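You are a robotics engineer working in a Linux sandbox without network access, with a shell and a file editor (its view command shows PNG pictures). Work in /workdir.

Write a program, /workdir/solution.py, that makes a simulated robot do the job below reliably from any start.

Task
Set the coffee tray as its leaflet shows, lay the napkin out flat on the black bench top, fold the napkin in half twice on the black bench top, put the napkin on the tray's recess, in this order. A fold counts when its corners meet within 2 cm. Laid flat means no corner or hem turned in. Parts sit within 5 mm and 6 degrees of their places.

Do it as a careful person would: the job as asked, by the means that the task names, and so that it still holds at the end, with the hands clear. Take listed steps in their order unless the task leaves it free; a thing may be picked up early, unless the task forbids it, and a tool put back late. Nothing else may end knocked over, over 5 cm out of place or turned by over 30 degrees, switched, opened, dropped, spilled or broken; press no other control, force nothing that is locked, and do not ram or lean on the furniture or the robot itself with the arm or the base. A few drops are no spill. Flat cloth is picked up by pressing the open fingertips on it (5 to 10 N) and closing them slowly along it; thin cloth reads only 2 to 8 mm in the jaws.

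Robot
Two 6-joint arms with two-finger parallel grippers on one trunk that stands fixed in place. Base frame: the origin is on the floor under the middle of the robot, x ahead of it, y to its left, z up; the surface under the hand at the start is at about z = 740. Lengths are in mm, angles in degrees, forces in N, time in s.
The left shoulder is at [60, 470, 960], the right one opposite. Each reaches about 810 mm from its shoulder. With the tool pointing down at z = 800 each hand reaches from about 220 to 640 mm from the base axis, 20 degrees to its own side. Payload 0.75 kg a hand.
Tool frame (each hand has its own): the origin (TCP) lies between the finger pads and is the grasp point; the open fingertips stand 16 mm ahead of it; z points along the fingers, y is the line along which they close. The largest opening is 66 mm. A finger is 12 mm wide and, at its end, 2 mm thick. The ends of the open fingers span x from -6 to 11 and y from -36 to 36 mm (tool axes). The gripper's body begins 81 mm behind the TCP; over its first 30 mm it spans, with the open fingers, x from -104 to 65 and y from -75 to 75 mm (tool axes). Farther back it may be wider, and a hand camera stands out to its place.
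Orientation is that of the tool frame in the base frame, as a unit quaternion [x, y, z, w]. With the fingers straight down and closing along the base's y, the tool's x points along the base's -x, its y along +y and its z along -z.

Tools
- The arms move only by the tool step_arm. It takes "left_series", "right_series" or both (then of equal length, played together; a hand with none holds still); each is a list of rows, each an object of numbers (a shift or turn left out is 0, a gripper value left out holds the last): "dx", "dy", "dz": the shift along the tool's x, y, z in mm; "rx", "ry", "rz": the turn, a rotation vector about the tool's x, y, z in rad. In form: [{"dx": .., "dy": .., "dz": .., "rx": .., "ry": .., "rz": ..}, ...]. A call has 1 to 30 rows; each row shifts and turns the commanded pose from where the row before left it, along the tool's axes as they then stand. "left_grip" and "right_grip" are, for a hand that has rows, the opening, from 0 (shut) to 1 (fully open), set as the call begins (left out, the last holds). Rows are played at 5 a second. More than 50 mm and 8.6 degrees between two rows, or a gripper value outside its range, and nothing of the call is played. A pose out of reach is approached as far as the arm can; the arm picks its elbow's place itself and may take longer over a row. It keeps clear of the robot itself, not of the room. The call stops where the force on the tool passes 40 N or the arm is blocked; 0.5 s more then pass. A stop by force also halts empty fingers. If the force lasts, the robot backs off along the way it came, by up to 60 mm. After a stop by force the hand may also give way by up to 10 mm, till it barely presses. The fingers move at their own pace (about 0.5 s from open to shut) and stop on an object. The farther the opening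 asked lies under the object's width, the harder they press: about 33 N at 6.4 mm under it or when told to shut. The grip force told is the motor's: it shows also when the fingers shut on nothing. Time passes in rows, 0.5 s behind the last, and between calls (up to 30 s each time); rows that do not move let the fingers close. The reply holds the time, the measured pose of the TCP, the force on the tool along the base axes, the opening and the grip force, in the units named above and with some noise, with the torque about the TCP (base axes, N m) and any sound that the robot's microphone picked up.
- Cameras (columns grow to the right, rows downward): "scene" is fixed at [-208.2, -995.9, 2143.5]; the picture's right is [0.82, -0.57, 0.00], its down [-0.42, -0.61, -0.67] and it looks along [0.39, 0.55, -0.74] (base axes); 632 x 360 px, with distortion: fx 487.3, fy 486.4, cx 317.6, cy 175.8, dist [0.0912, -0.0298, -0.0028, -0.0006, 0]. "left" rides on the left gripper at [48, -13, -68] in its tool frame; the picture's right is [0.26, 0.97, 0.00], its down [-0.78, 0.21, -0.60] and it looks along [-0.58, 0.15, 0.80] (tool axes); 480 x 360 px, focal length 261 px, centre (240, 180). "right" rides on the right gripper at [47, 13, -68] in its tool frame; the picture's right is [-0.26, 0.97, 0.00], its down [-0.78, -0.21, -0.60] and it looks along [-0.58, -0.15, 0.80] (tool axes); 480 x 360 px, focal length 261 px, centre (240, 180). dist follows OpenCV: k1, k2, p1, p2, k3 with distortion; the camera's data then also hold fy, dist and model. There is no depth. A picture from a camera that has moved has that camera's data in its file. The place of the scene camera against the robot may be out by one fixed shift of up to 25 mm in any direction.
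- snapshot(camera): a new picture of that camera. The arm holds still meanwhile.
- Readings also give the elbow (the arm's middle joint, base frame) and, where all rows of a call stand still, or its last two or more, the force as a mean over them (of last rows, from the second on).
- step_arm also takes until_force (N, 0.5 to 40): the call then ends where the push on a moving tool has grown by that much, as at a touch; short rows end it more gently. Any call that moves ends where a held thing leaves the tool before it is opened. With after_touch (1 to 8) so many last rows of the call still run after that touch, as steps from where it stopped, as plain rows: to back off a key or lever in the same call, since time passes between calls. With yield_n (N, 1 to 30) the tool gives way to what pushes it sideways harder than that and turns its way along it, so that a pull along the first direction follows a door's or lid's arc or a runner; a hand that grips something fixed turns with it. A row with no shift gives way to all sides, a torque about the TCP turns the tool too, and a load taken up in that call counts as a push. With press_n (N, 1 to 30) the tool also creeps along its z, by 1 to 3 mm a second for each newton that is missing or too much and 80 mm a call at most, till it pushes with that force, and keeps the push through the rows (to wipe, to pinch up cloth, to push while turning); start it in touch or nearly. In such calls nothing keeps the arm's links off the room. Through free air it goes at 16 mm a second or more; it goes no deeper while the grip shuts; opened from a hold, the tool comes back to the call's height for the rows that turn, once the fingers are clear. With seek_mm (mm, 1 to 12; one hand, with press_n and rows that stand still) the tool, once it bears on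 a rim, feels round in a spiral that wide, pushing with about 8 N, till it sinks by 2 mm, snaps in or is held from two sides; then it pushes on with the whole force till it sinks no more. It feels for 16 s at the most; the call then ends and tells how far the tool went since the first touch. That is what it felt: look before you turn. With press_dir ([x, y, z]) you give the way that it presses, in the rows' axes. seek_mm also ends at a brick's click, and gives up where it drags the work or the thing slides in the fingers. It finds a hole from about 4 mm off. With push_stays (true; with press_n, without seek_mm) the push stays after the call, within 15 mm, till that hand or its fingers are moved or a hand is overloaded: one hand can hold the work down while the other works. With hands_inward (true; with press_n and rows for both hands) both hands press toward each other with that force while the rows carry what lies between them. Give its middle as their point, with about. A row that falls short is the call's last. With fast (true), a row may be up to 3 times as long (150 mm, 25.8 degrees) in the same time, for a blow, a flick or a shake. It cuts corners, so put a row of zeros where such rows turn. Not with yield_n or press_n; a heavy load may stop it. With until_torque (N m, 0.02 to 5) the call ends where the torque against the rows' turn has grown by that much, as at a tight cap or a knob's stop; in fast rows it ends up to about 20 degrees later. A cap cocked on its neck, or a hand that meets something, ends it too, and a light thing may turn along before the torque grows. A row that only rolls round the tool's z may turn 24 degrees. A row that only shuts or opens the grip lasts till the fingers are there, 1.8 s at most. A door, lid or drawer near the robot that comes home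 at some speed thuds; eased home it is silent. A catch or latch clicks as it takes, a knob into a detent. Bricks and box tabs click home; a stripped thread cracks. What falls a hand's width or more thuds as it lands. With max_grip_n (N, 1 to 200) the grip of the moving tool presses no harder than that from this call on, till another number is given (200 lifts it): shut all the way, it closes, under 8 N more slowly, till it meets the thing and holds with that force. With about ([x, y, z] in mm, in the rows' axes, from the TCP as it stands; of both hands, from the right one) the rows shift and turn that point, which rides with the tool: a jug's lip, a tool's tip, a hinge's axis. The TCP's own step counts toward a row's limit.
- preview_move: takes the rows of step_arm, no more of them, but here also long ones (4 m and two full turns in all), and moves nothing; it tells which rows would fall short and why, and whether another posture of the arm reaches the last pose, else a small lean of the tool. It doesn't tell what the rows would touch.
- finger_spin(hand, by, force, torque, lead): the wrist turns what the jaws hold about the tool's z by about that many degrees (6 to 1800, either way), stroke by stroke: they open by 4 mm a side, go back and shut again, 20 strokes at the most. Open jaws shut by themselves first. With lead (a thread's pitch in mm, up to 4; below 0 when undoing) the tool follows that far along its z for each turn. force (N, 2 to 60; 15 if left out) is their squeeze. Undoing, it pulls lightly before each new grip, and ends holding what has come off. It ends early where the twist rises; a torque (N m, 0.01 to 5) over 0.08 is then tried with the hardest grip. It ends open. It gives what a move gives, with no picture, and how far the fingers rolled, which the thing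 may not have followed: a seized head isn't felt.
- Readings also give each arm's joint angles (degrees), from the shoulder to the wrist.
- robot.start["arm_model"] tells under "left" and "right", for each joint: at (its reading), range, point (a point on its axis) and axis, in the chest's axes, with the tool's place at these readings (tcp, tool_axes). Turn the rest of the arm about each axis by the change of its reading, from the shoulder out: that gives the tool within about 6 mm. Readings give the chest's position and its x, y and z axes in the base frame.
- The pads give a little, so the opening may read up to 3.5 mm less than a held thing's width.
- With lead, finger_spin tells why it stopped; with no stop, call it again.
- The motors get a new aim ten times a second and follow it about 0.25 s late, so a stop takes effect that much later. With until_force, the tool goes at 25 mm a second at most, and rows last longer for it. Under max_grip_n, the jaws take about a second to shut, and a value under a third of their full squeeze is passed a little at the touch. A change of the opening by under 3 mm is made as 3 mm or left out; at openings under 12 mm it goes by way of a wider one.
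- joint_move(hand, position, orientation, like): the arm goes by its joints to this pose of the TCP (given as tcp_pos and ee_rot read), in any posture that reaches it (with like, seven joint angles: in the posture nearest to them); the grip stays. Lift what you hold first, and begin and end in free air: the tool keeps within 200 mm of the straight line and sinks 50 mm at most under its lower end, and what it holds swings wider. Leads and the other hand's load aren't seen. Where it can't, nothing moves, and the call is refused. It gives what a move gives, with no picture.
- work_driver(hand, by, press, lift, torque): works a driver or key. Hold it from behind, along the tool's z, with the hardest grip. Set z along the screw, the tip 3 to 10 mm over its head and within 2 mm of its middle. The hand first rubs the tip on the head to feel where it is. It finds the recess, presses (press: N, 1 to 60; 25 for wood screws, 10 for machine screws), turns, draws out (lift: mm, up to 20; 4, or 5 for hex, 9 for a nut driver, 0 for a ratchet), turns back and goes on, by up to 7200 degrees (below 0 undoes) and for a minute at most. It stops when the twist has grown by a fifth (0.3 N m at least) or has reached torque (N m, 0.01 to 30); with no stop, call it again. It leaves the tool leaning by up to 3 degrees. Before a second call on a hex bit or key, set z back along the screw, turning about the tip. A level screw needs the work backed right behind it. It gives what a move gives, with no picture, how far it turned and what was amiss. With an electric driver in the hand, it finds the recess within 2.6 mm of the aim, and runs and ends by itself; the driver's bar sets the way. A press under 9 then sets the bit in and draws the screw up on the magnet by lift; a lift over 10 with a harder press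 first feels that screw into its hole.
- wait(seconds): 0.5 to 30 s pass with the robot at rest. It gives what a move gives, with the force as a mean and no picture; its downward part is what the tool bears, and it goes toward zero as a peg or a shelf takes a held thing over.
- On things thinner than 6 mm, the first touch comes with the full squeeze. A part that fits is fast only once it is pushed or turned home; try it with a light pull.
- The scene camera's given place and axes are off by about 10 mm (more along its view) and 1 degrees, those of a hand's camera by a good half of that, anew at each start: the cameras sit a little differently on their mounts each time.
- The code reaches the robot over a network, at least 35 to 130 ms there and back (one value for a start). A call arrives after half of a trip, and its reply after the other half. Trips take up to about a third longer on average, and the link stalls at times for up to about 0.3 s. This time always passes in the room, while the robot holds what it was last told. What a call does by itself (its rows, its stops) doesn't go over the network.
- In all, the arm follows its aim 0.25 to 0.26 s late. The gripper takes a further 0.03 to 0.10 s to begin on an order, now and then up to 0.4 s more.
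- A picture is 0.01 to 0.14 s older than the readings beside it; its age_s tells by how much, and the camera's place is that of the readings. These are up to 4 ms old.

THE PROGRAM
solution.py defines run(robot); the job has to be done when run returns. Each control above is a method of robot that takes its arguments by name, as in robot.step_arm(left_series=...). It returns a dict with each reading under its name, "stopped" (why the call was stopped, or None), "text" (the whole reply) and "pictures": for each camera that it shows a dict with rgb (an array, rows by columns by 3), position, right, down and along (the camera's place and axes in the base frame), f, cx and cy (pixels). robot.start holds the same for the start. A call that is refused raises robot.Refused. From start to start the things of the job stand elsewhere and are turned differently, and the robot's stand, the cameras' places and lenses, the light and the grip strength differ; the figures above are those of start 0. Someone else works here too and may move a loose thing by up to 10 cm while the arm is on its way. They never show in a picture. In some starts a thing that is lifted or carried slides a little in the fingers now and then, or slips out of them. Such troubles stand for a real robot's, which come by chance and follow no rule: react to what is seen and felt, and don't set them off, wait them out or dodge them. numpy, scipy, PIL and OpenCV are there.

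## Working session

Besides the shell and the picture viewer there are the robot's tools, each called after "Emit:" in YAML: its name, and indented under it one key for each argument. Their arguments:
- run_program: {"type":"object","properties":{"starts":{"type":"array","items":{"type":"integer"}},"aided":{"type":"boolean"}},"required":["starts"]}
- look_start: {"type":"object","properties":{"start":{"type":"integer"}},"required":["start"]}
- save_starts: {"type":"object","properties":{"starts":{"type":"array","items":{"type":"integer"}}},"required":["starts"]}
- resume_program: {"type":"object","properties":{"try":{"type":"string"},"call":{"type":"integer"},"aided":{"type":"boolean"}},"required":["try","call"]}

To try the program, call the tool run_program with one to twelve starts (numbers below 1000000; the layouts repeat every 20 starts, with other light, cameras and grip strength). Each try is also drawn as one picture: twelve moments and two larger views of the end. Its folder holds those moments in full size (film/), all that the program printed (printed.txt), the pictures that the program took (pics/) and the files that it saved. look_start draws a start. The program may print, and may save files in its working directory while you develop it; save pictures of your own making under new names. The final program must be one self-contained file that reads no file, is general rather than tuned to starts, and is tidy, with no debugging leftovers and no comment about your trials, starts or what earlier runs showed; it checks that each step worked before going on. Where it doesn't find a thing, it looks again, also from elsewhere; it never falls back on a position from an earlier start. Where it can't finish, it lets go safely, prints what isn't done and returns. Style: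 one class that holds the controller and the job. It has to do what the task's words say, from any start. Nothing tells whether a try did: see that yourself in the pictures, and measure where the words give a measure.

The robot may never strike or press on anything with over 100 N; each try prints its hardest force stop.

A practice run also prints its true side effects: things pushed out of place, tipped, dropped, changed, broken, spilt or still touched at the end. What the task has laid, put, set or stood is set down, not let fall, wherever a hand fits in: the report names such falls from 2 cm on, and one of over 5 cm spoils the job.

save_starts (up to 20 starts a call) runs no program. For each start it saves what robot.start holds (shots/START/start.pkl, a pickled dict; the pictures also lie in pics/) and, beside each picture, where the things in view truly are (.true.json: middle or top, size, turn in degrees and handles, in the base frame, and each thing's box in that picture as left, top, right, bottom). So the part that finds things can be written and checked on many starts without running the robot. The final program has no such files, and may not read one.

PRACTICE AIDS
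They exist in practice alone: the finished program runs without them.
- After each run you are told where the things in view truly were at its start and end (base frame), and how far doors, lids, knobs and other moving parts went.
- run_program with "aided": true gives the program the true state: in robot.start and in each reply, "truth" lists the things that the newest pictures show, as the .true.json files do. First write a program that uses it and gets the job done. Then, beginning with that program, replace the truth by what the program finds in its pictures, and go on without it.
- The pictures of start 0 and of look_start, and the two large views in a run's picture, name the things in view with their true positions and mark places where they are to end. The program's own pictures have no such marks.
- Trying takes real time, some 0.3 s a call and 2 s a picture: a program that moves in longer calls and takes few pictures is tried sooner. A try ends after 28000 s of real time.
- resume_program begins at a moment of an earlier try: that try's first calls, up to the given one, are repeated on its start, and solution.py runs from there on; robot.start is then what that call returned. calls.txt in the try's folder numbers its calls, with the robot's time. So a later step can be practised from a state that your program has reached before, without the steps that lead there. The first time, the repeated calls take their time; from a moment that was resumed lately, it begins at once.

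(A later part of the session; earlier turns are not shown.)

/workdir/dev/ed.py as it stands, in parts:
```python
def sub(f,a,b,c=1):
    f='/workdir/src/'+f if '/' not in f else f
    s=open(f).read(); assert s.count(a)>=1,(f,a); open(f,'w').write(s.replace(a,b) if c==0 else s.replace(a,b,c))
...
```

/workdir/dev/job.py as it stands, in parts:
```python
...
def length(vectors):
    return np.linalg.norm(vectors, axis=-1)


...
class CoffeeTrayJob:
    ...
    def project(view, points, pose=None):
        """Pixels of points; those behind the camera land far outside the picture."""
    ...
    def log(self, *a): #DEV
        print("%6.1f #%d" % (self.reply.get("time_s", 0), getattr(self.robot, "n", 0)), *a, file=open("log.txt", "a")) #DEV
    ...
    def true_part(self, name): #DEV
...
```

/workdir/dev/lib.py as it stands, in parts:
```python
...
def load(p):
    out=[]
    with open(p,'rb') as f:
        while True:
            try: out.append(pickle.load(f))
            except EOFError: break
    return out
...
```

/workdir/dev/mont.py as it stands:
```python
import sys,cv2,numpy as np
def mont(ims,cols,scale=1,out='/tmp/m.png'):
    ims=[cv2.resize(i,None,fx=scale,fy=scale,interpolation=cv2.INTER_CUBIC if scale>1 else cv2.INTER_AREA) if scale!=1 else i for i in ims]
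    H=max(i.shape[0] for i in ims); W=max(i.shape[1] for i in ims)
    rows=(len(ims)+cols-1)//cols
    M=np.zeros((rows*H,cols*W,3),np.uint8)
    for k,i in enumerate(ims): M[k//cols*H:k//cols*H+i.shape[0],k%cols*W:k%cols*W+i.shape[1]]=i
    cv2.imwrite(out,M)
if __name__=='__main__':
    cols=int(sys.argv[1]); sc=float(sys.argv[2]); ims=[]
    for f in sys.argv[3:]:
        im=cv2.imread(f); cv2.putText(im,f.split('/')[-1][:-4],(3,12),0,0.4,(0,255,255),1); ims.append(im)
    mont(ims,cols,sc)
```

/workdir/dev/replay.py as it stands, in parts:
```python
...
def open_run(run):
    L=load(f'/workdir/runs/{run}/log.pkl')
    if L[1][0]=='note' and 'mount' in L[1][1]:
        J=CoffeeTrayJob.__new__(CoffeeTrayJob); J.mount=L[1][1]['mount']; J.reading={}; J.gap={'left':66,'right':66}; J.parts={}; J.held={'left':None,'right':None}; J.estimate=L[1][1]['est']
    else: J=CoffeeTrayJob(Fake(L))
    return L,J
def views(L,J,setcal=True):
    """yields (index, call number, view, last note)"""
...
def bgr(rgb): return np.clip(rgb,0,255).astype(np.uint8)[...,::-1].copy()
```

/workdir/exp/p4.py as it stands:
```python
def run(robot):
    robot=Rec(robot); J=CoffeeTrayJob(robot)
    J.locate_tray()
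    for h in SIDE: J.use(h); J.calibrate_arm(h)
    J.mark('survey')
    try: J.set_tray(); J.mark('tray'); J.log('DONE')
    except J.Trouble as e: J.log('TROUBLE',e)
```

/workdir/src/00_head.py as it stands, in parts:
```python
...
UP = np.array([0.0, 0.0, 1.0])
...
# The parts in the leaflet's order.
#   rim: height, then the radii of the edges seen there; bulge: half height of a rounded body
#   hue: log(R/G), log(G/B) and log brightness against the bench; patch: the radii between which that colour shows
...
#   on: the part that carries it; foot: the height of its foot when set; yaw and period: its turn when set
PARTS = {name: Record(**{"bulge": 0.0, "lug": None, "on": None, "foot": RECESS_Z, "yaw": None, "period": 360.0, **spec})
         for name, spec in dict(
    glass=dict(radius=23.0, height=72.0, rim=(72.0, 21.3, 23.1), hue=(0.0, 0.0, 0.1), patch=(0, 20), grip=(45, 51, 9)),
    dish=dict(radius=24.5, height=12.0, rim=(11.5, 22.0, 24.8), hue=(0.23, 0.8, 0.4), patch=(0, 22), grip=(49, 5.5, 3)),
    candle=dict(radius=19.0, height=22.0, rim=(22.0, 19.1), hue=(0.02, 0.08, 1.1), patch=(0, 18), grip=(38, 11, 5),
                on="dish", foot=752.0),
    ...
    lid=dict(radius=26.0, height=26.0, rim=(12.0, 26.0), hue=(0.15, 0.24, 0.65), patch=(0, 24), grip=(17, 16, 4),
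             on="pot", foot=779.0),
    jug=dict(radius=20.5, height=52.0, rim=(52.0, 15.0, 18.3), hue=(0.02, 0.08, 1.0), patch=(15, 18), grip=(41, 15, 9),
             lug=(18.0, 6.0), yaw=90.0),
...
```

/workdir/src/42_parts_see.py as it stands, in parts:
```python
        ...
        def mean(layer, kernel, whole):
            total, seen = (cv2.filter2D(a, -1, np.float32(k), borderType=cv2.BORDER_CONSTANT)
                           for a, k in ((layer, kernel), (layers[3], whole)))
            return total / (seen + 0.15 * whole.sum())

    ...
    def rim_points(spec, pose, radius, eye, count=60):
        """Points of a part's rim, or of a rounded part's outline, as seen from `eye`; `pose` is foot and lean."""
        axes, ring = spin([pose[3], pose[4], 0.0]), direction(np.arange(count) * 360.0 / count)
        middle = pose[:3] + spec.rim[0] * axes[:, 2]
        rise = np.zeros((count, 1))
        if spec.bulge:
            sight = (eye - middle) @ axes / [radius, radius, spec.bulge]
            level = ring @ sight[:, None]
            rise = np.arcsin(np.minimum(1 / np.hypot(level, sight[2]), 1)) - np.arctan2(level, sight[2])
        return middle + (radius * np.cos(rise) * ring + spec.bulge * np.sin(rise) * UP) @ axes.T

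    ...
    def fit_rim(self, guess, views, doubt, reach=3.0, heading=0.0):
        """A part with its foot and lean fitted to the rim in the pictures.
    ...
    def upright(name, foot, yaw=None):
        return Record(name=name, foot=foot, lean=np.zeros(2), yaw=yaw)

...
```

```bash
cd /workdir; cat src/50_napkin.py src/60_cloth.py src/65_spread.py; cat exp/common.py exp/flat0.py; cat dev/lib.py | head -110; cat dev/ed.py dev/ev.py
```

```text
    # ---------------------------------------------------------------- seeing the napkin

    def on_bench(self, u, v, height=0.0):
        """A point over the bench, counted from the near right corner of its free part."""
        return self.on_tray([BENCH_FREE[0, 0] + u, BENCH_FREE[0, 1] + v, BENCH_Z + height], self.bench)

    def napkin_view(self, view):
        """Takes the other hand and all that stands on the tray out of a picture's mask."""
        view.free = self.tray_free(view)
        other = next(name for name in SIDE if name != view.camera)
        position, axes = self.pose(other)
        for piece in self.finger_pieces(self.gap[other]) + [box_corners(*box) for box in BODY_BOXES]:
            self.blank(view, view.free, position + piece @ axes.T)
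        return view

    def napkin_outline(self, views, reach_over=90.0, pitch=1.0):
        """Where the napkin covers the bench: its outline, running anticlockwise, and which of it is in sight."""
        grid = self.on_tray(self.level_grid(BENCH_FREE[0] - [40, reach_over], BENCH_FREE[1] + [0, 40], BENCH_Z + 1, pitch), self.bench)
        orange = np.full(grid.shape[:2], np.inf)
        self.mosaic = np.zeros(grid.shape) #DEV
        for view in views:
            beside = np.ones_like(view.free)
            self.blank(view, beside, self.on_tray(box_corners([*-TRAY_HALF, BENCH_Z], [*TRAY_HALF, RIM_Z])))
            seen, beside = (self.from_above(view, mask, grid) > 0.99 for mask in (view.free, beside))
            tint = self.from_above(view, np.log((view.rgb[..., 0] + 8) / (view.rgb[..., 1] + 8)), grid)
            if (seen & beside).any():
                bench = np.clip(np.percentile(tint[seen & beside], 15) + 0.02, -0.15, 0.1) + 0.28 * ~beside
                self.mosaic = np.where((seen & (tint - bench < orange + 0.1))[..., None], self.from_above(view, view.rgb, grid), self.mosaic) #DEV
                orange = np.where(seen, np.minimum(orange, tint - bench), orange)
        seen = np.isfinite(orange)
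        cloth = ndimage.binary_opening(seen & (orange > 0.22), iterations=1)
        contours = cv2.findContours(cloth.astype(np.uint8), cv2.RETR_EXTERNAL, cv2.CHAIN_APPROX_NONE)[0]
        contour = max(contours, key=cv2.contourArea, default=None)
        self.picture = np.dstack([cloth, seen, np.clip(np.where(seen, orange, 0), 0, 1)]) * 255.0, grid #DEV
        if contour is None or cv2.contourArea(contour) * pitch ** 2 < 300:
            return None
        columns, rows = contour[:, 0].T
        points = ndimage.gaussian_filter1d(grid[rows, columns], 1.5, axis=0, mode="wrap")
        sighted = ndimage.binary_erosion(seen, iterations=3)[rows, columns]
        run = np.r_[0.0, np.cumsum(length(np.roll(points, -1, 0) - points))]
        even = np.arange(0, run[-1], 1.0)
        points = np.stack([np.interp(even, run[:-1], column) for column in points.T], 1)
        sighted = np.interp(even, run[:-1], sighted) > 0.99
        area = np.cross(points, np.roll(points, -1, 0))[:, 2].sum() / 2
        order = slice(None, None, 1 if area > 0 else -1)
        return Record(points=points[order], sighted=sighted[order], area=abs(area))

    @staticmethod
    def napkin_corners(outline, reach=45):
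        """The outline's corners, each with its tip, angle, inward direction and the straight runs beside it."""
        points, count = outline.points, len(outline.points)
        before, after = (unit(np.roll(points, k, 0) - points) for k in (20, -20))
        bend = np.degrees(np.arctan2(np.cross(after, before)[:, 2], np.sum(before * after, 1))) % 360
        corners = []
        for index in np.flatnonzero((bend == ndimage.minimum_filter1d(bend, 31, mode="wrap")) & (bend < 140)):
            if not outline.sighted[(index + np.arange(-25, 26)) % count].all():
                continue
            sides, runs = [], []
            for way in (1, -1):
                side = points[(index + way * np.arange(5, min(300, count // 2))) % count]
                near = side[:reach - 5]
                along = np.linalg.svd(near - near.mean(0), full_matrices=False)[2][0]
                along *= np.sign(along @ (near[-1] - near[0]))
                astray = length(np.cross(side - near.mean(0), along)) > 4.0 + 0.07 * np.arange(len(side))
                sides.append((near.mean(0), along))
                runs.append(5 + int(astray.argmax() if astray.any() else len(side)))
            (a, along_a), (b, along_b) = sides
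            angle = np.degrees(np.arccos(np.clip(along_a @ along_b, -1, 1)))
            meet = a + along_a * np.cross(b - a, along_b)[2] / max(np.cross(along_a, along_b)[2], 0.1)
            tip = meet if length(meet - points[index]) < 6 else points[index]
            corners.append(Record(tip=at_height(tip, BENCH_Z), angle=angle, inward=unit(along_a + along_b), runs=runs,
                                  sides=(along_a, along_b), blunt=length(meet - points[index]), index=index))
        return corners

    # ---------------------------------------------------------------- handling cloth

    def tip(self, hand):
        position, axes = self.pose(hand)
        return position + axes @ TIP

    def leaning(self, hand, tip, heading):
        """Tool pose with the fingertips at or near `tip`, leaning no more than the arm's reach asks for."""
        outward = bearing(tip - self.shoulder(hand))
        steepest = min(45.0 + 0.5 * max(tip[2] - BENCH_Z, 0), 95.0)
        roll = np.clip(outward - heading, -162, 162)
        for short in np.arange(0.0, 300.0, 4.0):
            near = tip - short * direction(outward)
            for lean in sorted(np.arange(-40.0, steepest), key=abs) if short == 0 else np.arange(steepest, 20, -4):
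                axes = tool_axes(outward, lean) @ turn("z", roll)
                q = self.joints_for(hand, near - axes @ TIP, axes)
                if q[1] < JOINT_HIGH[1] - 3 and 32 < q[2] < 150 and 16 < q[4] < 112:
                    return near - axes @ TIP, axes
        return tip - axes @ TIP, axes

    def carry(self, ways, step=30.0, **options):
        """Leads the fingertips of one hand or both along waypoints, each given as (point, heading)."""
        marks = {hand: np.array([np.r_[self.tip(hand), self.heading[hand]]] + [np.r_[p, h] for p, h in way])
                 for hand, way in ways.items()}
        moves = np.array([np.diff(m, axis=0) for m in marks.values()])
        counts = np.maximum(length(moves[..., :3]) / step, np.abs(moves[..., 3]) / 7.0).max(0)
        times = np.concatenate([k + np.arange(1, n + 1) / n for k, n in enumerate(np.ceil(counts + 1e-6))])
        paths = {}
        for hand, m in marks.items():
            samples = np.stack([np.interp(times, np.arange(len(m)), column) for column in m.T], 1)
            first = self.pose(hand)[1]
            rest = spin_vector(self.leaning(hand, m[0, :3], m[0, 3])[1].T @ first)
            paths[hand] = []
            for t, row in zip(times, samples):
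                position, axes = self.leaning(hand, row[:3], row[3])
                tip, axes = position + axes @ TIP, axes @ spin(rest * max(0.0, 1 - t))
                paths[hand].append(self.joints_for(hand, tip - axes @ TIP, axes))
            self.heading[hand] = m[-1, 3]
        return self.follow(paths, **options)

    def pinch_pose(self, hand, point, heading):
        """Heading and tool orientation, with level jaws, that reach a point on the bench; near the given heading."""
        outward = bearing(point - self.shoulder(hand))
        best = None
        for change in range(-90, 91, 6):
            way = outward + wrap(heading + change - outward)
            for tilt in sorted(range(-45, 46, 3), key=abs):
                axes = tool_axes(way, tilt)
                if all(self.reaches(hand, point + [0, 0, z] - axes @ TIP, axes, 3) for z in (0, 30)):
                    cost = abs(tilt) + 0.5 * abs(change)
                    if (best is None or cost < best[0]) and self.clearance(point - axes @ TIP, axes, 46) > 5:
                        best = cost, way, axes
                    break
        return best and best[1:]

    def pinch(self, hand, point, heading, gap=36.0, press=6.0):
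        """Presses the open fingertips on the cloth and closes them slowly; tells whether they hold it.

        The pleat that they raise runs along `heading`.
        """
        pose = self.pinch_pose(hand, point, heading)
        if pose is None:
            return False
        self.heading[hand], axes = pose
        at = point - axes @ TIP
        self.swing_to(hand, at + [0, 0, 50] - 35 * axes[:, 2], axes, gap=gap)
        self.line_to(hand, at + [0, 0, 14], axes)
        self.settle(hand, at + [0, 0, 12], axes, TIP, within=(2.0, 6, 1), tries=3)
        self.line_to(hand, at + [0, 0, 3], axes)
        self.bear_down(hand, press, point[2] + 2)
        say = lambda tag: self.log(tag, hand, self.gap[hand], self.tip(hand) - point, self.reply[hand + "_ft_force"], round(heading), round(self.heading[hand]), round(np.degrees(np.arccos(-axes[2, 2])))) #DEV
        say("press") #DEV
        self.set_gap(hand, 0, max_grip_n=7)
        self.set_gap(hand, 0, max_grip_n=200)
        say("firm") #DEV
        return self.holds_cloth(hand)

    def holds_cloth(self, hand):
        return 0.7 < self.gap[hand] < 15

    def let_go(self, hand, gap=36.0):
        """Opens the fingers and draws them off the cloth."""
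        self.set_gap(hand, gap)
        position, axes = self.pose(hand)
        self.line_to(hand, position + [0, 0, 50] - 30 * axes[:, 2])

    # ---------------------------------------------------------------- spreading the napkin

    def survey_napkin(self):
        """The napkin's outline, seen from high above by the left hand."""
        views = [self.napkin_view(self.look_down("left", self.on_bench(215, 190), 470, way)) for way in (-50, 25)]
        return self.napkin_outline(views)

    @staticmethod
    def corner_flaw(corner):
        """How unlike a true corner of the napkin a corner of its outline is."""
        return abs(corner.angle - 88) + 3 * corner.blunt + 0.5 * max(0, 60 - min(corner.runs))

    def corners_seen(self, hand, place, distance=260):
        """Looks at a place and gives the corners of the napkin's outline in that picture."""
        target = place - 0.1 * distance * unit(at_height(place - self.shoulder(hand), 0))
        outline = self.napkin_outline([self.napkin_view(self.look_down(hand, target, distance))])
        corners = self.napkin_corners(outline) if outline else []
        self.draw("near", outline, corners, [place]) #DEV
        return corners

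    @staticmethod
    def hold_point(corner, beside=0.0, deeper=0.0):
        """Where both fingers land on the cloth at a corner, or that far beside it along its longer hem."""
        depth = np.clip(23 / np.tan(np.radians(corner.angle / 2)), 24, 42) + deeper
        return corner.tip + depth * corner.inward + beside * corner.sides[int(corner.runs[1] > corner.runs[0] - 20)]

    def take_corner(self, hand, place, within=30.0, beside=0.0):
        """Looks for the napkin's corner at a place and pinches it."""
        for attempt in range(3):
            corners = [c for c in self.corners_seen(hand, place, 260 + 50 * attempt) if length(c.tip - place) < within]
            if corners:
                corner = min(corners, key=lambda c: length(c.tip - place))
                place, point = corner.tip, self.hold_point(corner, beside, 4.0 * attempt)
                if self.pinch(hand, point, bearing(corner.inward), 36 + 4 * attempt, 6 + attempt):
                    return True
                self.let_go(hand)
        return False

    def trail_out(self):
        """Lays the napkin, hanging from the left hand, so that the right one can take its lowest corner."""
        far = length((self.on_bench(0, 0) - self.shoulder("right"))[:2])
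        wanted = self.on_bench(40, np.clip(690 - far, 50, 90))
        foot, end = self.on_bench(45, 115), self.on_bench(340, 280, 12)
        for _ in range(4):
            along = unit(at_height(end - foot, 0))
            way = bearing(along) - 180
            stroke = [foot - 80 * along + 385 * UP, foot + 15 * along + 330 * UP, foot + 345 * along + 12 * UP]
            start = self.tip("left")
            rise = [(start + 60 * UP, self.heading["left"]), (at_height(0.5 * (start + stroke[0]), stroke[0][2]), way)]
            self.carry({"left": rise + [(point, way) for point in stroke]})
            self.tell("kite") #DEV
            if not self.holds_cloth("left"):
                return None
            corners = self.corners_seen("right", foot + 30 * along, 360)
            corner = max(corners, key=lambda c: length(c.tip - self.tip("left")) - 0.3 * c.angle, default=None)
            if corner is None or length(corner.tip - self.tip("left")) < 240:
                foot = foot + 40 * direction(60.0)
                continue
            if self.pinch_pose("right", self.hold_point(corner), bearing(corner.inward)):
                return corner
            self.park("right")
            foot = foot + wanted - corner.tip
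        return None

    def stretch(self, middle, way, spacing):
        """Draws the hands apart until the cloth between them is taut; gives their distance then."""
        for spacing in np.arange(spacing, 400.0, 20.0):
            self.carry({hand: [(middle - side * spacing / 2 * direction(way), way + 90 * side - 90)]
                        for hand, side in SIDE.items()})
            apart = length(self.tip("left") - self.tip("right"))
            self.log("stretch", spacing, round(apart), self.gap) #DEV
            if apart < spacing - 12:
                break
        return apart - 8

    def lay_doubled(self):
        """Lays the napkin, stretched between the hands, so that the corner next to the right hand's shows."""
        left, right = self.tip("left"), self.tip("right")
        self.carry({hand: [(self.tip(hand) + 80 * UP, self.heading[hand])] for hand in SIDE})
        spacing = self.stretch(self.on_bench(130, 190, 280), 75.0, length(left - right) - 10)
        places = ((self.on_bench(-25, 55, 262), 88.0), (self.on_bench(35, 50, 205), 80.0), (self.on_bench(165, 42, 14), 55.0))
        self.carry({"right": [(point, way) for point, way in places],
                    "left": [(point + spacing * direction(way), way - 180) for point, way in places]})
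        self.tell("half") #DEV

    def spread_once(self, corner):
        """Works from any hold to two neighbouring corners, and lays the napkin down by these."""
        if not self.take_corner("left", corner.tip, beside=60):
            return
        corner = self.trail_out()
        if corner is None or not self.take_corner("right", corner.tip):
            return
        self.lay_doubled()
        self.let_go("left")
        if not self.holds_cloth("right"):
            return
        outline, held = self.survey_napkin(), at_height(self.tip("right"), BENCH_Z)
        corners = self.napkin_corners(outline) if outline else []
        self.draw("half", outline, corners); self.mark("half") #DEV
        corners = [c for c in corners if abs(length(c.tip - held) - 265) < 50 and self.corner_flaw(c) < 50]
        if corners and self.take_corner("left", max(corners, key=lambda c: bearing(c.tip - held)).tip):
            self.mark("two") #DEV
            self.lay_flat()

    def lay_flat(self, spacing=240.0):
        """Lays the napkin, held by two neighbouring corners, toward the robot."""
        left, right = self.tip("left"), self.tip("right")
        line, across = unit(at_height(left - right, 0)), direction(90.0)
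        stroke = [self.on_bench(u, 175, z) for u, z in ((355, 292), (290, 255), (25, 4))]
        middle = at_height(0.5 * (left + right), stroke[0][2] + 30)
        ways = {}
        for hand, side in SIDE.items():
            ways[hand] = [(middle - side * spacing / 2 * line, self.heading[hand])]
            ways[hand] += [(point - side * spacing / 2 * across, 45.0 * side) for point in stroke]
        self.carry({hand: way[:2] for hand, way in ways.items()})
        self.tell("hang"); self.log(self.tip("left"), self.tip("right")); self.peek("hang") #DEV
        self.carry({hand: way[2:] for hand, way in ways.items()})
        self.log("laid", self.gap, self.tip("left"), self.tip("right")) #DEV
        self.mark("laid") #DEV
        for hand in SIDE:
            self.bear_down(hand, 3.0, BENCH_Z + 2)
            self.let_go(hand)
class X:
    def __init__(s,J,robot): s.J=J; s.robot=robot; s.ty=round((J.estimate[35]+72)/100)*100-72
    def W(s,p):
        "truth -> calibrated world"
        return s.J.on_tray(np.array(p,float)-[460,s.ty,0])
    def C(s):
        C=s.W(s.J.truth()['own_corners']); C[:,2]=740; return C
    def look(s,tag):
        J=s.J; o=J.survey_napkin(); K=J.napkin_corners(o); J.draw(tag,o,K); J.tell(tag); J.log('area',round(o.area/290**2,3)); return o
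    def stroke(s,h,a,b,force,z=2,gap=0,heading=None):
        J=s.J; hd,R=J.pinch_pose(h,(a+b)/2,bearing(b-a)+90 if heading is None else heading); J.heading[h]=hd
        J.swing_to(h,a+[0,0,60]-R@TIP,R,gap=gap); J.line_to(h,a+[0,0,z+1]-R@TIP,R)
        if force: J.bear_down(h,force,742)
        else: J.settle(h,a+[0,0,z]-R@TIP,R,TIP,within=(3,1,2),tries=4)
        q0=J.joints(h); lead=J.give(h,q0,-force*UP); path=J.straight(h,J.pose(h),(b+[0,0,z]-R@TIP,R),12)
        J.follow({h:[q+lead for q in path]}); J.log('stroke end',J.tip(h)-b,J.reply[h+'_ft_force'])
        J.line_to(h,J.pose(h)[0]+[0,0,70])
    def anchor(s,h,p,force=6):
        J=s.J; hd,R=J.pinch_pose(h,p,bearing(p-J.shoulder(h))); J.heading[h]=hd
        J.swing_to(h,p+[0,0,60]-R@TIP,R,gap=30); J.line_to(h,p+[0,0,3]-R@TIP,R); J.bear_down(h,force,742)
    def lay(s,spacing,hr,hl,v=175):
        J=s.J; left,right=J.tip('left'),J.tip('right'); line=unit(at_height(left-right,0)); across=direction(90.)
        stroke=[J.on_bench(u,v,z) for u,z in ((355,295),(290,260),(35,4))]; H={'left':hl,'right':hr}
        mid=at_height(.5*(left+right)+[80,0,0],stroke[0][2]+30)
        ways={h:[(mid-sd*spacing/2*line,H[h])]+[(p-sd*spacing/2*across,H[h]) for p in stroke] for h,sd in SIDE.items()}
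        J.carry({h:w[:2] for h,w in ways.items()}); J.tell('hang'); J.log(J.gap,length(J.tip('left')-J.tip('right'))); J.peek('hang')
        J.carry({h:w[2:] for h,w in ways.items()})
        for h in SIDE: J.bear_down(h,3.,742); J.let_go(h)
        J.park('right')
def run(robot):
    robot=Rec(robot); J=CoffeeTrayJob(robot)
    J.locate_tray()
    for h in SIDE: J.calibrate_arm(h); J.park(h)
    J.mark('cal')
    o=J.survey_napkin(); K=J.napkin_corners(o); J.draw('start',o,K); J.tell('start')
    J.spread_once(max([k for k in K if k.angle<118],key=lambda k:k.tip[1]))
    for h in SIDE:
        if J.gap[h]<20: J.let_go(h)
    J.park('right')
    o=J.survey_napkin(); K=J.napkin_corners(o); J.draw('end',o,K); J.tell('end'); J.mark('flat')
import numpy as np, pickle, time
from scipy.spatial.transform import Rotation as Rot
class Rec:
    """wraps robot and records calls"""
    def __init__(s, robot):
        s.r=robot; s.Refused=robot.Refused; s.start=robot.start; s.f=open('log.pkl','wb'); s.n=0
        pickle.dump(('start',{},robot.start),s.f); s.f.flush()
    def __getattr__(s,name):
        fn=getattr(s.r,name)
        def call(**kw):
            rep=fn(**kw); s.n+=1
            pickle.dump((name,kw,{k:v for k,v in rep.items()}),s.f); s.f.flush()
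            return rep
        return call
    def note(s,tag,**kw):
        pickle.dump(('note',dict(tag=tag,**kw),{}),s.f); s.f.flush()
def load(p):
    out=[]
    with open(p,'rb') as f:
        while True:
            try: out.append(pickle.load(f))
            except EOFError: break
    return out
DOWN=np.array([[-1,0,0],[0,1,0],[0,0,-1.]])
def Rz(d): return Rot.from_euler('z',d,degrees=True).as_matrix()
def Ry(d): return Rot.from_euler('y',d,degrees=True).as_matrix()
def Rx(d): return Rot.from_euler('x',d,degrees=True).as_matrix()
def pose(r,h): return np.array(r[h+'_tcp_pos'],float), Rot.from_quat(r[h+'_ee_rot']).as_matrix()
def rows_between(p0,R0,p1,R1,step=40,ang=7.5):
    rv=Rot.from_matrix(R0.T@R1).as_rotvec()
    n=int(max(1,np.ceil(np.linalg.norm(p1-p0)/step),np.ceil(np.degrees(np.linalg.norm(rv))/ang)))
    rows=[];R=R0
    for i in range(n):
        d=R.T@(p1-p0)/n
        rows.append(dict(dx=d[0],dy=d[1],dz=d[2],rx=rv[0]/n,ry=rv[1]/n,rz=rv[2]/n))
        R=R@Rot.from_rotvec(rv/n).as_matrix()
    return [{k:float(v) for k,v in r.items()} for r in rows]
SG={'left':-1,'right':1}
def rx(a): c,s=np.cos(a),np.sin(a); return np.array([[1,0,0],[0,c,-s],[0,s,c]])
def ry(a): c,s=np.cos(a),np.sin(a); return np.array([[c,0,s],[0,1,0],[-s,0,c]])
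def rz(a): c,s=np.cos(a),np.sin(a); return np.array([[c,-s,0],[s,c,0],[0,0,1]])
def shoulder(h): return np.array([60,-470*SG[h],960.])
def fk(h,q):
    """q: 6 joint angles in degrees"""
    s=SG[h]; q=np.radians(q)
    R=rz(s*q[0])@ry(q[1]); p=shoulder(h)+R@[60,0,300.]
    R=R@ry(q[2]); p=p+R@[0,0,300.]
    R=R@rz(s*q[3])@ry(q[4])@rz(s*q[5])
    return p+R@[0,0,200.],R
def ik(h,p,R):
    s=SG[h]; w=p-200*R[:,2]-shoulder(h)
    d=np.linalg.norm(w); L1=np.hypot(60,300); L2=300
    c=(d*d-L1*L1-L2*L2)/(2*L1*L2)
    if abs(c)>1: return None
    e=np.arccos(c); off=np.arctan2(60,300)
    hd=np.arctan2(w[1],w[0]); a=np.arctan2(np.hypot(w[0],w[1]),w[2])-np.arctan2(L2*np.sin(e),L1+L2*np.cos(e))
    q2=a-off; q3=e+off
    M=(rz(hd)@ry(q2+q3)).T@R
    q5=np.arccos(np.clip(M[2,2],-1,1)); q4=np.arctan2(M[1,2],M[0,2]); q6=np.arctan2(M[2,1],-M[2,0])
    return np.degrees([s*hd,q2,q3,s*q4,q5,s*q6])
def q6(r,h): return np.delete(np.array(r[h+'_joint angles'],float),2)
class Arms:
    def __init__(s,robot):
        s.robot=robot; s.r=robot.start
        s.cmd={h:pose(s.r,h) for h in SG}
        s.cam={}
        for h in SG:
            p,R=pose(s.r,h); c=s.r['pictures'][h]
            s.cam[h]=(R.T@(c['position']-p),R.T@np.stack([c['right'],c['down'],c['along']],1))
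    def go(s,h,p,R,grip=None,**kw):
        p=np.array(p,float)
        rows=rows_between(*s.cmd[h],p,R)
        return s.play(h,rows,p,R,grip,**kw)
    def play(s,h,rows,p,R,grip=None,**kw):
        for i in range(0,len(rows),30):
            a={h+'_series':rows[i:i+30]}
            if grip is not None: a[h+'_grip']=grip
            s.r=s.robot.step_arm(**a,**kw)
            if s.r['stopped']: print('stopped',s.r['stopped'])
        s.cmd[h]=(p,R); return s.r
    def goq(s,h,p,R,grip=None):
        p=np.array(p,float)
        q0=ik(h,*s.cmd[h]); q1=ik(h,p,R)
        if q1 is None: print('no ik',p); return None
        n=int(max(2,np.ceil(np.abs(q1-q0).max()/5)))
        rows=[];a=s.cmd[h]
        for i in range(1,n+1):
            b=fk(h,q0+(q1-q0)*i/n); rows+=rows_between(*a,*b,step=49,ang=8.5); a=b
        return s.play(h,rows,p,R,grip)
    def snap(s,c):
        s.r=s.robot.snapshot(camera=c); return s.r['pictures'][c]
    def aim(s,h,target,dist,R):
        """tool position so that camera axis hits target at dist"""
        cp,cR=s.cam[h]
        return np.array(target,float)-dist*(R@cR[:,2])-R@cp
def tool(yaw,tilt=0,flip=False):
    return Rz(yaw)@Ry(-tilt)@DOWN@(Rz(180) if flip else np.eye(3))
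def save(J,robot,tag,**extra):
    st={k:v for k,v in J.__dict__.items() if k not in('robot','reply','picture','mosaic','skins')}
    pickle.dump((st,extra),open(f'ck_{tag}.pkl','wb')); robot.note('ck',est=J.estimate,cov=J.covariance,mount=J.mount); J.log('CHECKPOINT',tag,'call',robot.n)
def restore(cls,robot,run,tag,n=0):
    J=cls.__new__(cls); st,extra=pickle.load(open(f'/workdir/runs/{run}/ck_{tag}.pkl','rb')); J.friction={h:np.zeros((2,6)) for h in SG}; J.adrift=set(); J.skins={}; J.__dict__.update(st); J.robot=robot; J.reply=robot.start; robot.n=n
    robot.note('ck',est=J.estimate,cov=J.covariance,mount=J.mount); return J,extra
def sub(f,a,b,c=1):
    f='/workdir/src/'+f if '/' not in f else f
    s=open(f).read(); assert s.count(a)>=1,(f,a); open(f,'w').write(s.replace(a,b) if c==0 else s.replace(a,b,c))
def between(f,a,b,new):
    f='/workdir/src/'+f if '/' not in f else f
    s=open(f).read(); i=s.index(a); j=s.index(b,i) if b else len(s); open(f,'w').write(s[:i]+new+s[j:])
import sys,re,glob
for f in sorted(glob.glob(f'/workdir/runs/{sys.argv[1]}_start*/log.txt')):
    out=[];cur=''
    for l in open(f):
        w=l.split(); n=w[1] if len(w)>1 else ''
        if 'MOVE' in l: cur=w[3]
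        if re.search('LOST|STOPPED|seek|TROUBLE|DONE|OFF',l): out.append(f'{n} {cur}: '+' '.join(w[2:])[:60])
        m=re.search(r'in hand (\w+) (\S+) \[(.*?)\] \[(.*?)\] true \[(.*?)\] y(\S*) t(\d+)',l)
        if m and (max(abs(float(x)) for x in m[5].split())>2.6 or int(m[7])>3): out.append(f'{n} SLID '+' '.join(w[4:]))
    moves=sum('MOVE' in l for l in open(f))
    print(f.split('/')[-2],'moves',moves); 
    seen=set()
    for o in out:
        k=o.split(' ',1)[1]
        if k not in seen: print('   ',o); seen.add(k)
```

```bash
cd /workdir; cat dev/replay.py; grep -n "jug" runs/034_start28/log.txt | head -20; ls runs/034_start28/pics | head -5; ls runs/034_start28/pics | wc -l; python3 - <<'E'
import json
d=json.load(open('shots/0/pics/000_scene.true.json')) if False else None
import glob
print(glob.glob('shots/0/*')+glob.glob('shots/0/pics/*'))
E
```

```text
import sys; sys.path.insert(0,'/workdir/dev')
from lib import load, pickle
import job, numpy as np, cv2
from job import *
from mont import mont
np.set_printoptions(precision=2,suppress=True,linewidth=200)
class Fake:
    Refused=Exception
    def __init__(s,L): s.start=L[0][2]
def open_run(run):
    L=load(f'/workdir/runs/{run}/log.pkl')
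    if L[1][0]=='note' and 'mount' in L[1][1]:
        J=CoffeeTrayJob.__new__(CoffeeTrayJob); J.mount=L[1][1]['mount']; J.reading={}; J.gap={'left':66,'right':66}; J.parts={}; J.held={'left':None,'right':None}; J.estimate=L[1][1]['est']
    else: J=CoffeeTrayJob(Fake(L))
    return L,J
def views(L,J,setcal=True):
    """yields (index, call number, view, last note)"""
    note=None; n=0
    for i,(name,kw,r) in enumerate(L):
        if name=='note':
            note=kw
            if setcal and 'est' in kw: J.estimate=kw['est'].copy(); J.covariance=kw['cov'].copy()
            continue
        n+=name!='start'
        if 'left_tcp_pos' in r: J.note(r)
        if name=='snapshot':
            v=J.make_view(kw['camera'],r['pictures'][kw['camera']]); v.raw=r['pictures'][kw['camera']]['rgb']; v.truth=r.get('truth'); v.n=n
            yield i,n,v,note
def bgr(rgb): return np.clip(rgb,0,255).astype(np.uint8)[...,::-1].copy()
21: 106.0 #49 measure jug 5 0.73+0.86 share 0.52/141 [ 0.11 -0.11] 84.0
96: 316.8 #168 MOVE jug right 54.0 9.0 6 lift 30 cost 15 [517. -71. 748.]
97: 322.7 #171 measure jug 1 0.70+0.80 share 0.98/45 [0.24 0.07] 82.0
100: 336.1 #178 in hand jug 0.32/25 [ 1.19 -0.23  2.3 ] [ 1.11 -0.17] true [ -1.8  -3.1 -23.2] y19 t64
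106: 378.7 #196 measure jug 2 0.11+0.67 share 0.10/90 [-9.   -5.42] 42.0
109: 389.1 #206 measure jug 5 0.16+0.86 share 0.28/60 [-3.37  3.47] 131.0
110: 389.1 #206 measure jug 5 0.10+0.76 share 0.27/60 [ 5.27 -1.08] 129.0
111: 389.1 #206 measure jug 5 0.31+0.79 share 0.22/60 [-5.74 -2.3 ] -53.0
112: 389.1 #206 measure jug 5 0.18+0.57 share 0.12/60 [-2.94 -0.6 ] -52.0
113: 389.1 #206 measure jug 5 0.19+0.54 share 0.20/60 [0.88 2.55] 39.0
116: 402.5 #216 measure jug 10 0.11+0.83 share 0.17/138 [-3.59  0.34] 40.0
117: 402.5 #216 measure jug 10 0.14+0.62 share 0.07/60 [-0.43 -2.22] -40.0
118: 402.5 #216 measure jug 10 0.21+0.55 share 0.32/25 [1.36 0.4 ] -84.0
119: 402.5 #216 measure jug 10 0.14+0.60 share 0.14/120 [-0.15  2.39] 40.0
120: 402.5 #216 measure jug 10 0.11+0.64 share 0.14/131 [0.84 3.06] 141.0
123: 416.3 #226 measure jug 15 0.11+0.86 share 0.14/250 [-0.55  0.31] None
124: 416.3 #226 measure jug 15 0.06+0.79 share 0.09/245 [4.62 1.54] 30.0
125: 416.3 #226 measure jug 15 0.06+0.72 share 0.09/227 [0.79 2.62] None
126: 416.3 #226 measure jug 15 0.10+0.63 share 0.19/63 [-0.71  2.52] 126.0
127: 416.3 #226 measure jug 15 0.14+0.62 share 0.12/60 [-0.53 -1.99] -40.0
000_left.json
000_left.png
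000_right.json
000_right.png
000_scene.json
344
['shots/0/start.pkl', 'shots/0/pics', 'shots/0/pics/000_scene.png', 'shots/0/pics/000_left.json', 'shots/0/pics/000_left.png', 'shots/0/pics/000_scene.json', 'shots/0/pics/000_scene.true.json', 'shots/0/pics/000_right.true.json', 'shots/0/pics/000_right.png', 'shots/0/pics/000_left.true.json', 'shots/0/pics/000_right.json']
```

```bash
cd /workdir; cat dev/mont.py; python3 - <<'E'
import sys; sys.path.insert(0,'dev')
from replay import *
L,J=open_run('034_start28')
ims=[]
for i,n,v,note in views(L,J):
    if n in (171,178,196,197,198,199,200,201,202,203,204,205,206) and v.truth:
        t=[t for t in v.truth if 'jug' in t['name']]
        if t:
            c=np.array(t[0]['centre']); p=J.project(v,c[None])[0]
            if 40<p[0]<440 and 30<p[1]<330:
                r=int(261*50/length(c-v.eye))
                im=cv2.getRectSubPix(bgr(v.raw),(2*r,2*r),(float(p[0]),float(p[1])))
                ims.append(cv2.resize(im,(400,400),interpolation=cv2.INTER_CUBIC)); print(n,t[0])
mont(ims[:6],3)
E
```

```text
import sys,cv2,numpy as np
def mont(ims,cols,scale=1,out='/tmp/m.png'):
    ims=[cv2.resize(i,None,fx=scale,fy=scale,interpolation=cv2.INTER_CUBIC if scale>1 else cv2.INTER_AREA) if scale!=1 else i for i in ims]
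    H=max(i.shape[0] for i in ims); W=max(i.shape[1] for i in ims)
    rows=(len(ims)+cols-1)//cols
    M=np.zeros((rows*H,cols*W,3),np.uint8)
    for k,i in enumerate(ims): M[k//cols*H:k//cols*H+i.shape[0],k%cols*W:k%cols*W+i.shape[1]]=i
    cv2.imwrite(out,M)
if __name__=='__main__':
    cols=int(sys.argv[1]); sc=float(sys.argv[2]); ims=[]
    for f in sys.argv[3:]:
        im=cv2.imread(f); cv2.putText(im,f.split('/')[-1][:-4],(3,12),0,0.4,(0,255,255),1); ims.append(im)
    mont(ims,cols,sc)
171 {'name': 'little cream jug', 'centre': [308.0, -240.0, 766.0], 'size': [41.0, 40.0, 52.0], 'yaw': -98.0, 'tilt': 0, 'foot_top_z': [740.0, 792.0]}
178 {'name': 'little cream jug', 'centre': [520.0, -74.0, 783.0], 'size': [41.0, 40.0, 52.0], 'yaw': -73.0, 'tilt': 64, 'foot_top_z': [747.0, 819.0]}
196 {'name': 'little cream jug', 'centre': [523.0, -79.0, 769.0], 'size': [41.0, 40.0, 52.0], 'yaw': -48.0, 'tilt': 80, 'foot_top_z': [738.0, 801.0]}
198 {'name': 'little cream jug', 'centre': [523.0, -79.0, 769.0], 'size': [41.0, 40.0, 52.0], 'yaw': -48.0, 'tilt': 80, 'foot_top_z': [738.0, 801.0]}
202 {'name': 'little cream jug', 'centre': [523.0, -79.0, 769.0], 'size': [41.0, 40.0, 52.0], 'yaw': -48.0, 'tilt': 80, 'foot_top_z': [738.0, 801.0]}
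```

View /tmp/m.png

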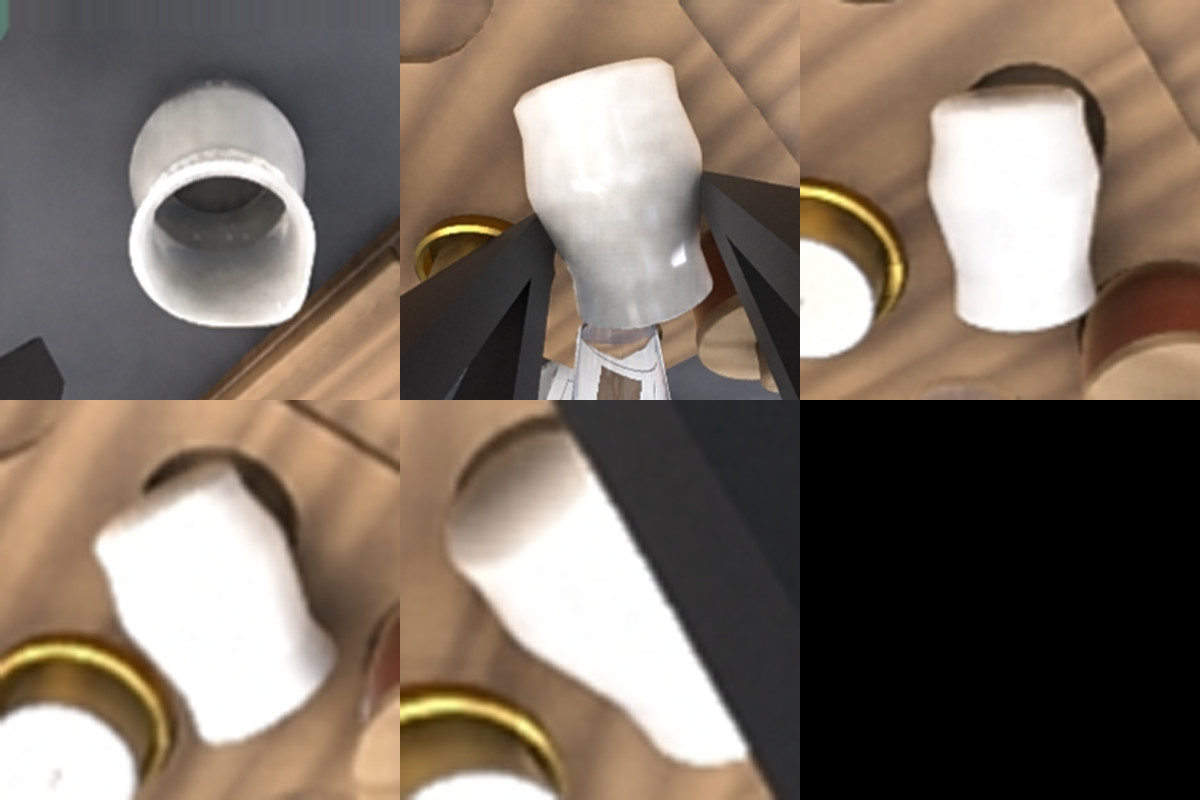

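```bash
cd /workdir; grep -n -A8 "MOVE lid" runs/034_start32/log.txt | cut -c1-190 | head -50; grep -h "in hand lid" runs/03[34]*/log.txt | cut -c1-150
```

```text
62: 203.8 #108 MOVE lid right 12.0 3.0 42 lift 30 cost 33 [364. -73. 748.]
63- 214.4 #111 measure lid 1 0.80+0.74 share 0.85/60 [ 0.23 -0.89] None
64- 219.0 #114 at [-1.04  0.52 -0.8 ] 3
65- 221.1 #116 gripped 15.5 19.2 [-0.2   0.2  -0.31]
66- 228.4 #119 in hand lid 0.97/32 [-0.71 -0.16  0.57] [0.01 0.14] true [ 1.2 -0.8  0. ] y t0
67- 228.4 #119 tray (16, 16, array([-0.1, -0.6, -0.3, -0. ,  0. , -0. ])) [0. 0. 0.]
68- 235.6 #124 over [-0.42 -0.49  9.72] 5
69- 237.9 #125 down [-0.2  -0.01 -0.64] [-1.5, -1.5, 9.6]
70- 241.7 #127 MOVE pumpkin right -18.0 45.0 6 lift 30 cost 69 [ 596. -147.  748.]
--
128: 444.0 #249 MOVE lid right 54.0 21.0 -6 lift 53 cost 18 [525.  -0. 779.]
129- 450.0 #252 measure lid 1 0.67+0.67 share 0.84/56 [0.35 0.22] None
130- 461.2 #260 at [-2.18 -3.03 -2.4 ] 8
131- 463.3 #262 gripped 15.8 18.0 [ 0.3  -0.01  0.5 ]
132- 467.5 #264 in hand lid 0.76/37 [ 4.02  0.15 -0.43] [ 3.04 -2.91] true [-2.6 -2.2 -0.9] y t2
133- 467.5 #264 tray (9, 10, array([-0.4,  0.4,  0.2, -0. ,  0.1, -0.1])) [0. 0. 0.]
134- 477.7 #271 over [ 4.94  5.   13.2 ] 7
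135- 480.5 #272 down [-3.06 -2.59 -1.15] [1.4, 1.6, 1.1]
136- 488.6 #278 measure lid 2 0.71+0.80 share 0.66/120 [-2.34 -0.7 ] None
--
138: 488.6 #278 MOVE lid left -42.0 24.0 0 lift 22 cost 20 [525.  -0. 779.]
139- 499.0 #282 measure lid 1 0.59+0.76 share 0.73/60 [ 0.3  -0.41] None
140- 507.8 #288 at [ 0.13  0.34 -0.77] 6
141- 509.9 #290 gripped 15.8 18.6 [-0.01 -0.2   0.01]
142- 511.7 #292 in hand lid 0.64/39 [ 0.11  0.81 -0.04] [-3.35 -3.25] true [ 1.4 -0.1  0.5] y t0
143- 511.7 #292 tray (57, 59, array([-0.3, -0.3,  0.3,  0. ,  0.1,  0.1])) [ 0.07  0.16 -0.03]
144- 520.3 #298 over [ 0.06 -0.02  9.94] 6
145- 522.7 #299 down [ 1.54 -1.49  3.83] [-2.4, 2.2, 6.3]
146- 525.4 #301 again [-1.2   0.66 -1.06] [-2.9, 2.9, 6.7]
--
149: 534.8 #307 MOVE lid left -42.0 24.0 0 lift 22 cost 20 [525.  -0. 779.]
150- 539.8 #310 measure lid 1 0.62+0.76 share 0.85/60 [ 0.23 -0.03] None
151- 543.0 #312 at [-0.53  0.68  0.74] 5
152- 545.1 #314 gripped 15.8 18.8 [ 0.4  -1.27 -0.36]
153- 546.9 #316 in hand lid 0.61/38 [-0.97  0.62 -0.93] [-4.2  -4.26] true [ 1.9  0.2 -0.5] y t1
154- 546.9 #316 tray (61, 66, array([-0.4, -0.4,  0.2,  0.1,  0.2,  0. ])) [ 0.2   0.25 -0.02]
155- 554.2 #321 over [ 0.63 -0.24 11.33] 5
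156- 556.8 #322 down [ 1.06 -1.25  5.26] [10.9, -10.6, -0.9]
157- 559.5 #324 again [-0.77  0.47  1.33] [-4.6, 3.8, -1.3]
--
160: 568.0 #330 MOVE lid left -42.0 24.0 0 lift 22 cost 20 [525.   0. 779.]
161- 573.3 #333 measure lid 1 0.63+0.76 share 0.80/60 [ 0.4  -0.11] None
162- 577.9 #336 at [ 0.32  0.41 -0.32] 6
163- 580.0 #338 gripped 15.8 18.3 [-0.69  0.1  -2.03]
164- 582.0 #340 in hand lid 0.57/37 [0.19 0.51 0.05] [-3.14 -3.04] true [ 1.7 -0.6  0.2] y t0
165- 582.0 #340 tray (59, 63, array([-0.3, -0.3,  0.8,  0.1,  0.3, -0.1])) [0.15 0.27 0.02]
166- 585.2 #342 over [-0.23  0.5  10.  ] 2
167- 587.6 #343 down [ 0.24 -0.17 -0.06] [-3.9, 3.9, 6.2]
168- 596.8 #349 measure lid 2 0.67+0.81 share 0.66/120 [1.05 0.93] None
--
 303.1 #162 in hand lid 0.92/37 [ 0.25 -0.18 -0.24] [ 3.11 -3.59] true [ 0.  -0.   0.4] y t2
 390.4 #210 in hand lid 0.94/31 [-0.55 -0.04  0.63] [ 1.08 -1.87] true [ 0.6 -0.7 -0.5] y t1
 410.2 #223 in hand lid 0.75/36 [-1.15 -0.51  0.95] [ 1.32 -2.75] true [ 1.   0.1 -0.5] y t1
 444.4 #247 in hand lid 0.85/33 [-2.77 -0.25  1.15] [ 1.8  -3.72] true [ 1.3  1.1 -0.6] y t1
 608.0 #340 in hand lid 0.91/33 [1.21 0.42 0.85] [0.41 1.45] true [ 1.7 -1.1 -0.1] y t1
 318.2 #163 in hand lid 0.73/37 [-0.24  0.26 -0.11] [ 3.99 -4.96] true [-1.1  0.6  0.3] y t1
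 392.7 #219 in hand lid 0.74/39 [ 1.11 -0.29  0.74] [ 1.61 -1.62] true [ 0.3 -1.2 -0.5] y t1
 385.0 #212 in hand lid 0.79/38 [-0.17  0.04  0.42] [ 4.53 -5.33] true [ 0.1 -0.2 -0.7] y t0
 331.8 #184 in hand lid 0.86/36 [-0.12 -0.35 -0.01] [ 0.65 -5.02] true [-0.2  0.2 -0.5] y t1
 303.9 #160 in hand lid 0.77/39 [-0.31 -0.06  0.49] [ 2.98 -3.71] true [ 0.8 -0.3 -0.5] y t1
 310.7 #166 in hand lid 0.81/36 [ 0.1  -0.16 -0.97] [ 4.43 -5.22] true [-1.1 -0.  -0. ] y t1
 346.6 #192 in hand lid 0.81/37 [ 2.29 -0.09 -5.48] [-4.46  4.19] true [-0.7 -0.6 -1.2] y t13
 341.5 #181 in hand lid 0.86/35 [-0.84 -0.3   0.81] [ 0.48 -3.99] true [ 0.7 -0.3 -0.3] y t0
 228.4 #119 in hand lid 0.97/32 [-0.71 -0.16  0.57] [0.01 0.14] true [ 1.2 -0.8  0. ] y t0
 467.5 #264 in hand lid 0.76/37 [ 4.02  0.15 -0.43] [ 3.04 -2.91] true [-2.6 -2.2 -0.9] y t2
 511.7 #292 in hand lid 0.64/39 [ 0.11  0.81 -0.04] [-3.35 -3.25] true [ 1.4 -0.1  0.5] y t0
 546.9 #316 in hand lid 0.61/38 [-0.97  0.62 -0.93] [-4.2  -4.26] true [ 1.9  0.2 -0.5] y t1
 582.0 #340 in hand lid 0.57/37 [0.19 0.51 0.05] [-3.14 -3.04] true [ 1.7 -0.6  0.2] y t0
 610.5 #359 in hand lid 0.63/38 [ 0.08  0.61 -0.07] [-3.02 -2.83] true [1.  0.6 0.1] y t0
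 636.2 #376 in hand lid 0.63/38 [-0.67  0.48 -1.21] [-4.12 -4.33] true [1.8 0.7 0.2] y t1
 702.1 #407 in hand lid 0.78/37 [-0.08 -0.04 -0.63] [ 4.51 -5.21] true [-1.2 -1.1  0.3] y t0
 742.9 #433 in hand lid 0.59/39 [ 0.13  0.41 -0.72] [-3.2 -3.3] true [ 1.   1.  -0.4] y t1
 774.2 #454 in hand lid 0.64/39 [0.25 0.5  1.43] [-1.98 -2.03] true [ 0.9 -0.5 -0.4] y t1
 330.3 #182 in hand lid 0.79/28 [-0.87  0.46  1.39] [ 0.57 -4.28] true [ 0.9  0.7 -0.9] y t1
```

```bash
cd /workdir; python3 - <<'E'
import sys; sys.path.insert(0,'dev')
from ed import *
sub('00_head.py','{"bulge": 0.0, "lug"','{"bulge": 0.0, "skirt": 0.0, "lug"')
sub('00_head.py',"#   rim: height, then the radii of the edges seen there; bulge: half height of a rounded body","#   rim: height, then the radii of the edges seen there; bulge: half height of a rounded body; skirt: a disc's thickness")
sub('00_head.py','grip=(41, 15, 9)','grip=(36.5, 36, 12)')
sub('00_head.py','on="pot", foot=779.0','skirt=5.0, on="pot", foot=779.0')
sub('42_parts_see.py',"""        return middle + (radius * np.cos(rise) * ring + spec.bulge * np.sin(rise) * UP) @ axes.T""","""        drop = spec.skirt * (ring @ ((eye - middle) @ axes)[:, None] > radius)
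        return middle + (radius * np.cos(rise) * ring + (spec.bulge * np.sin(rise) - drop) * UP) @ axes.T""")
E
python3 dev/build.py exp/p4.py; cat > /tmp/t.py <<'E'
import sys; sys.path.insert(0,'/workdir/dev')
from replay import *
import re
R={}
for run in ['034_start32','034_start0','034_start24','034_start26','034_start27']:
    L,J=open_run(run)
    want={int(m[1]):m[2] for m in re.finditer(r'#(\d+) (in hand lid|CHECK lid)',open(f'/workdir/runs/{run}/log.txt').read())}
    for i,n,v,note in views(L,J):
        if n in want and v.truth:
            J.reply={'truth':v.truth}
            t=J.true_part('lid')
            if not t: continue
            for sk in (0,3,4,5,6,7):
                PARTS['lid'].skirt=sk
                g=J.upright('lid',t[0])
                p=J.fit_rim(g,[v],[3,3,3,5,5],4.0)
                R.setdefault((want[n],sk),[]).append((p.share,length(p.lean),length(p.foot-g.foot),t[2]))
for k in sorted(R): print(k,np.mean(R[k],0),np.max(R[k],0),len(R[k]))
E
python3 /tmp/t.py
```

```text
('CHECK lid', 0) [0.77 3.12 1.15 0.  ] [0.92 5.66 2.22 0.  ] 17
('CHECK lid', 3) [0.77 2.21 1.21 0.  ] [0.95 3.88 2.89 0.  ] 17
('CHECK lid', 4) [0.78 1.91 1.27 0.  ] [0.9  3.74 2.65 0.  ] 17
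('CHECK lid', 5) [0.74 1.61 1.64 0.  ] [0.9  4.4  3.54 0.  ] 17
('CHECK lid', 6) [0.74 1.99 2.14 0.  ] [0.83 5.46 4.09 0.  ] 17
('CHECK lid', 7) [0.72 2.79 2.66 0.  ] [0.87 6.24 5.11 0.  ] 17
('in hand lid', 0) [0.71 6.86 1.76 0.64] [0.97 9.12 4.52 2.  ] 14
('in hand lid', 3) [0.74 4.67 1.71 0.64] [0.97 6.4  3.51 2.  ] 14
('in hand lid', 4) [0.73 4.01 1.87 0.64] [0.97 5.53 3.78 2.  ] 14
('in hand lid', 5) [0.73 3.22 2.07 0.64] [0.94 4.9  3.85 2.  ] 14
('in hand lid', 6) [0.73 2.77 2.24 0.64] [0.94 5.48 3.64 2.  ] 14
('in hand lid', 7) [0.73 2.42 2.48 0.64] [1.   5.37 4.12 2.  ] 14
```

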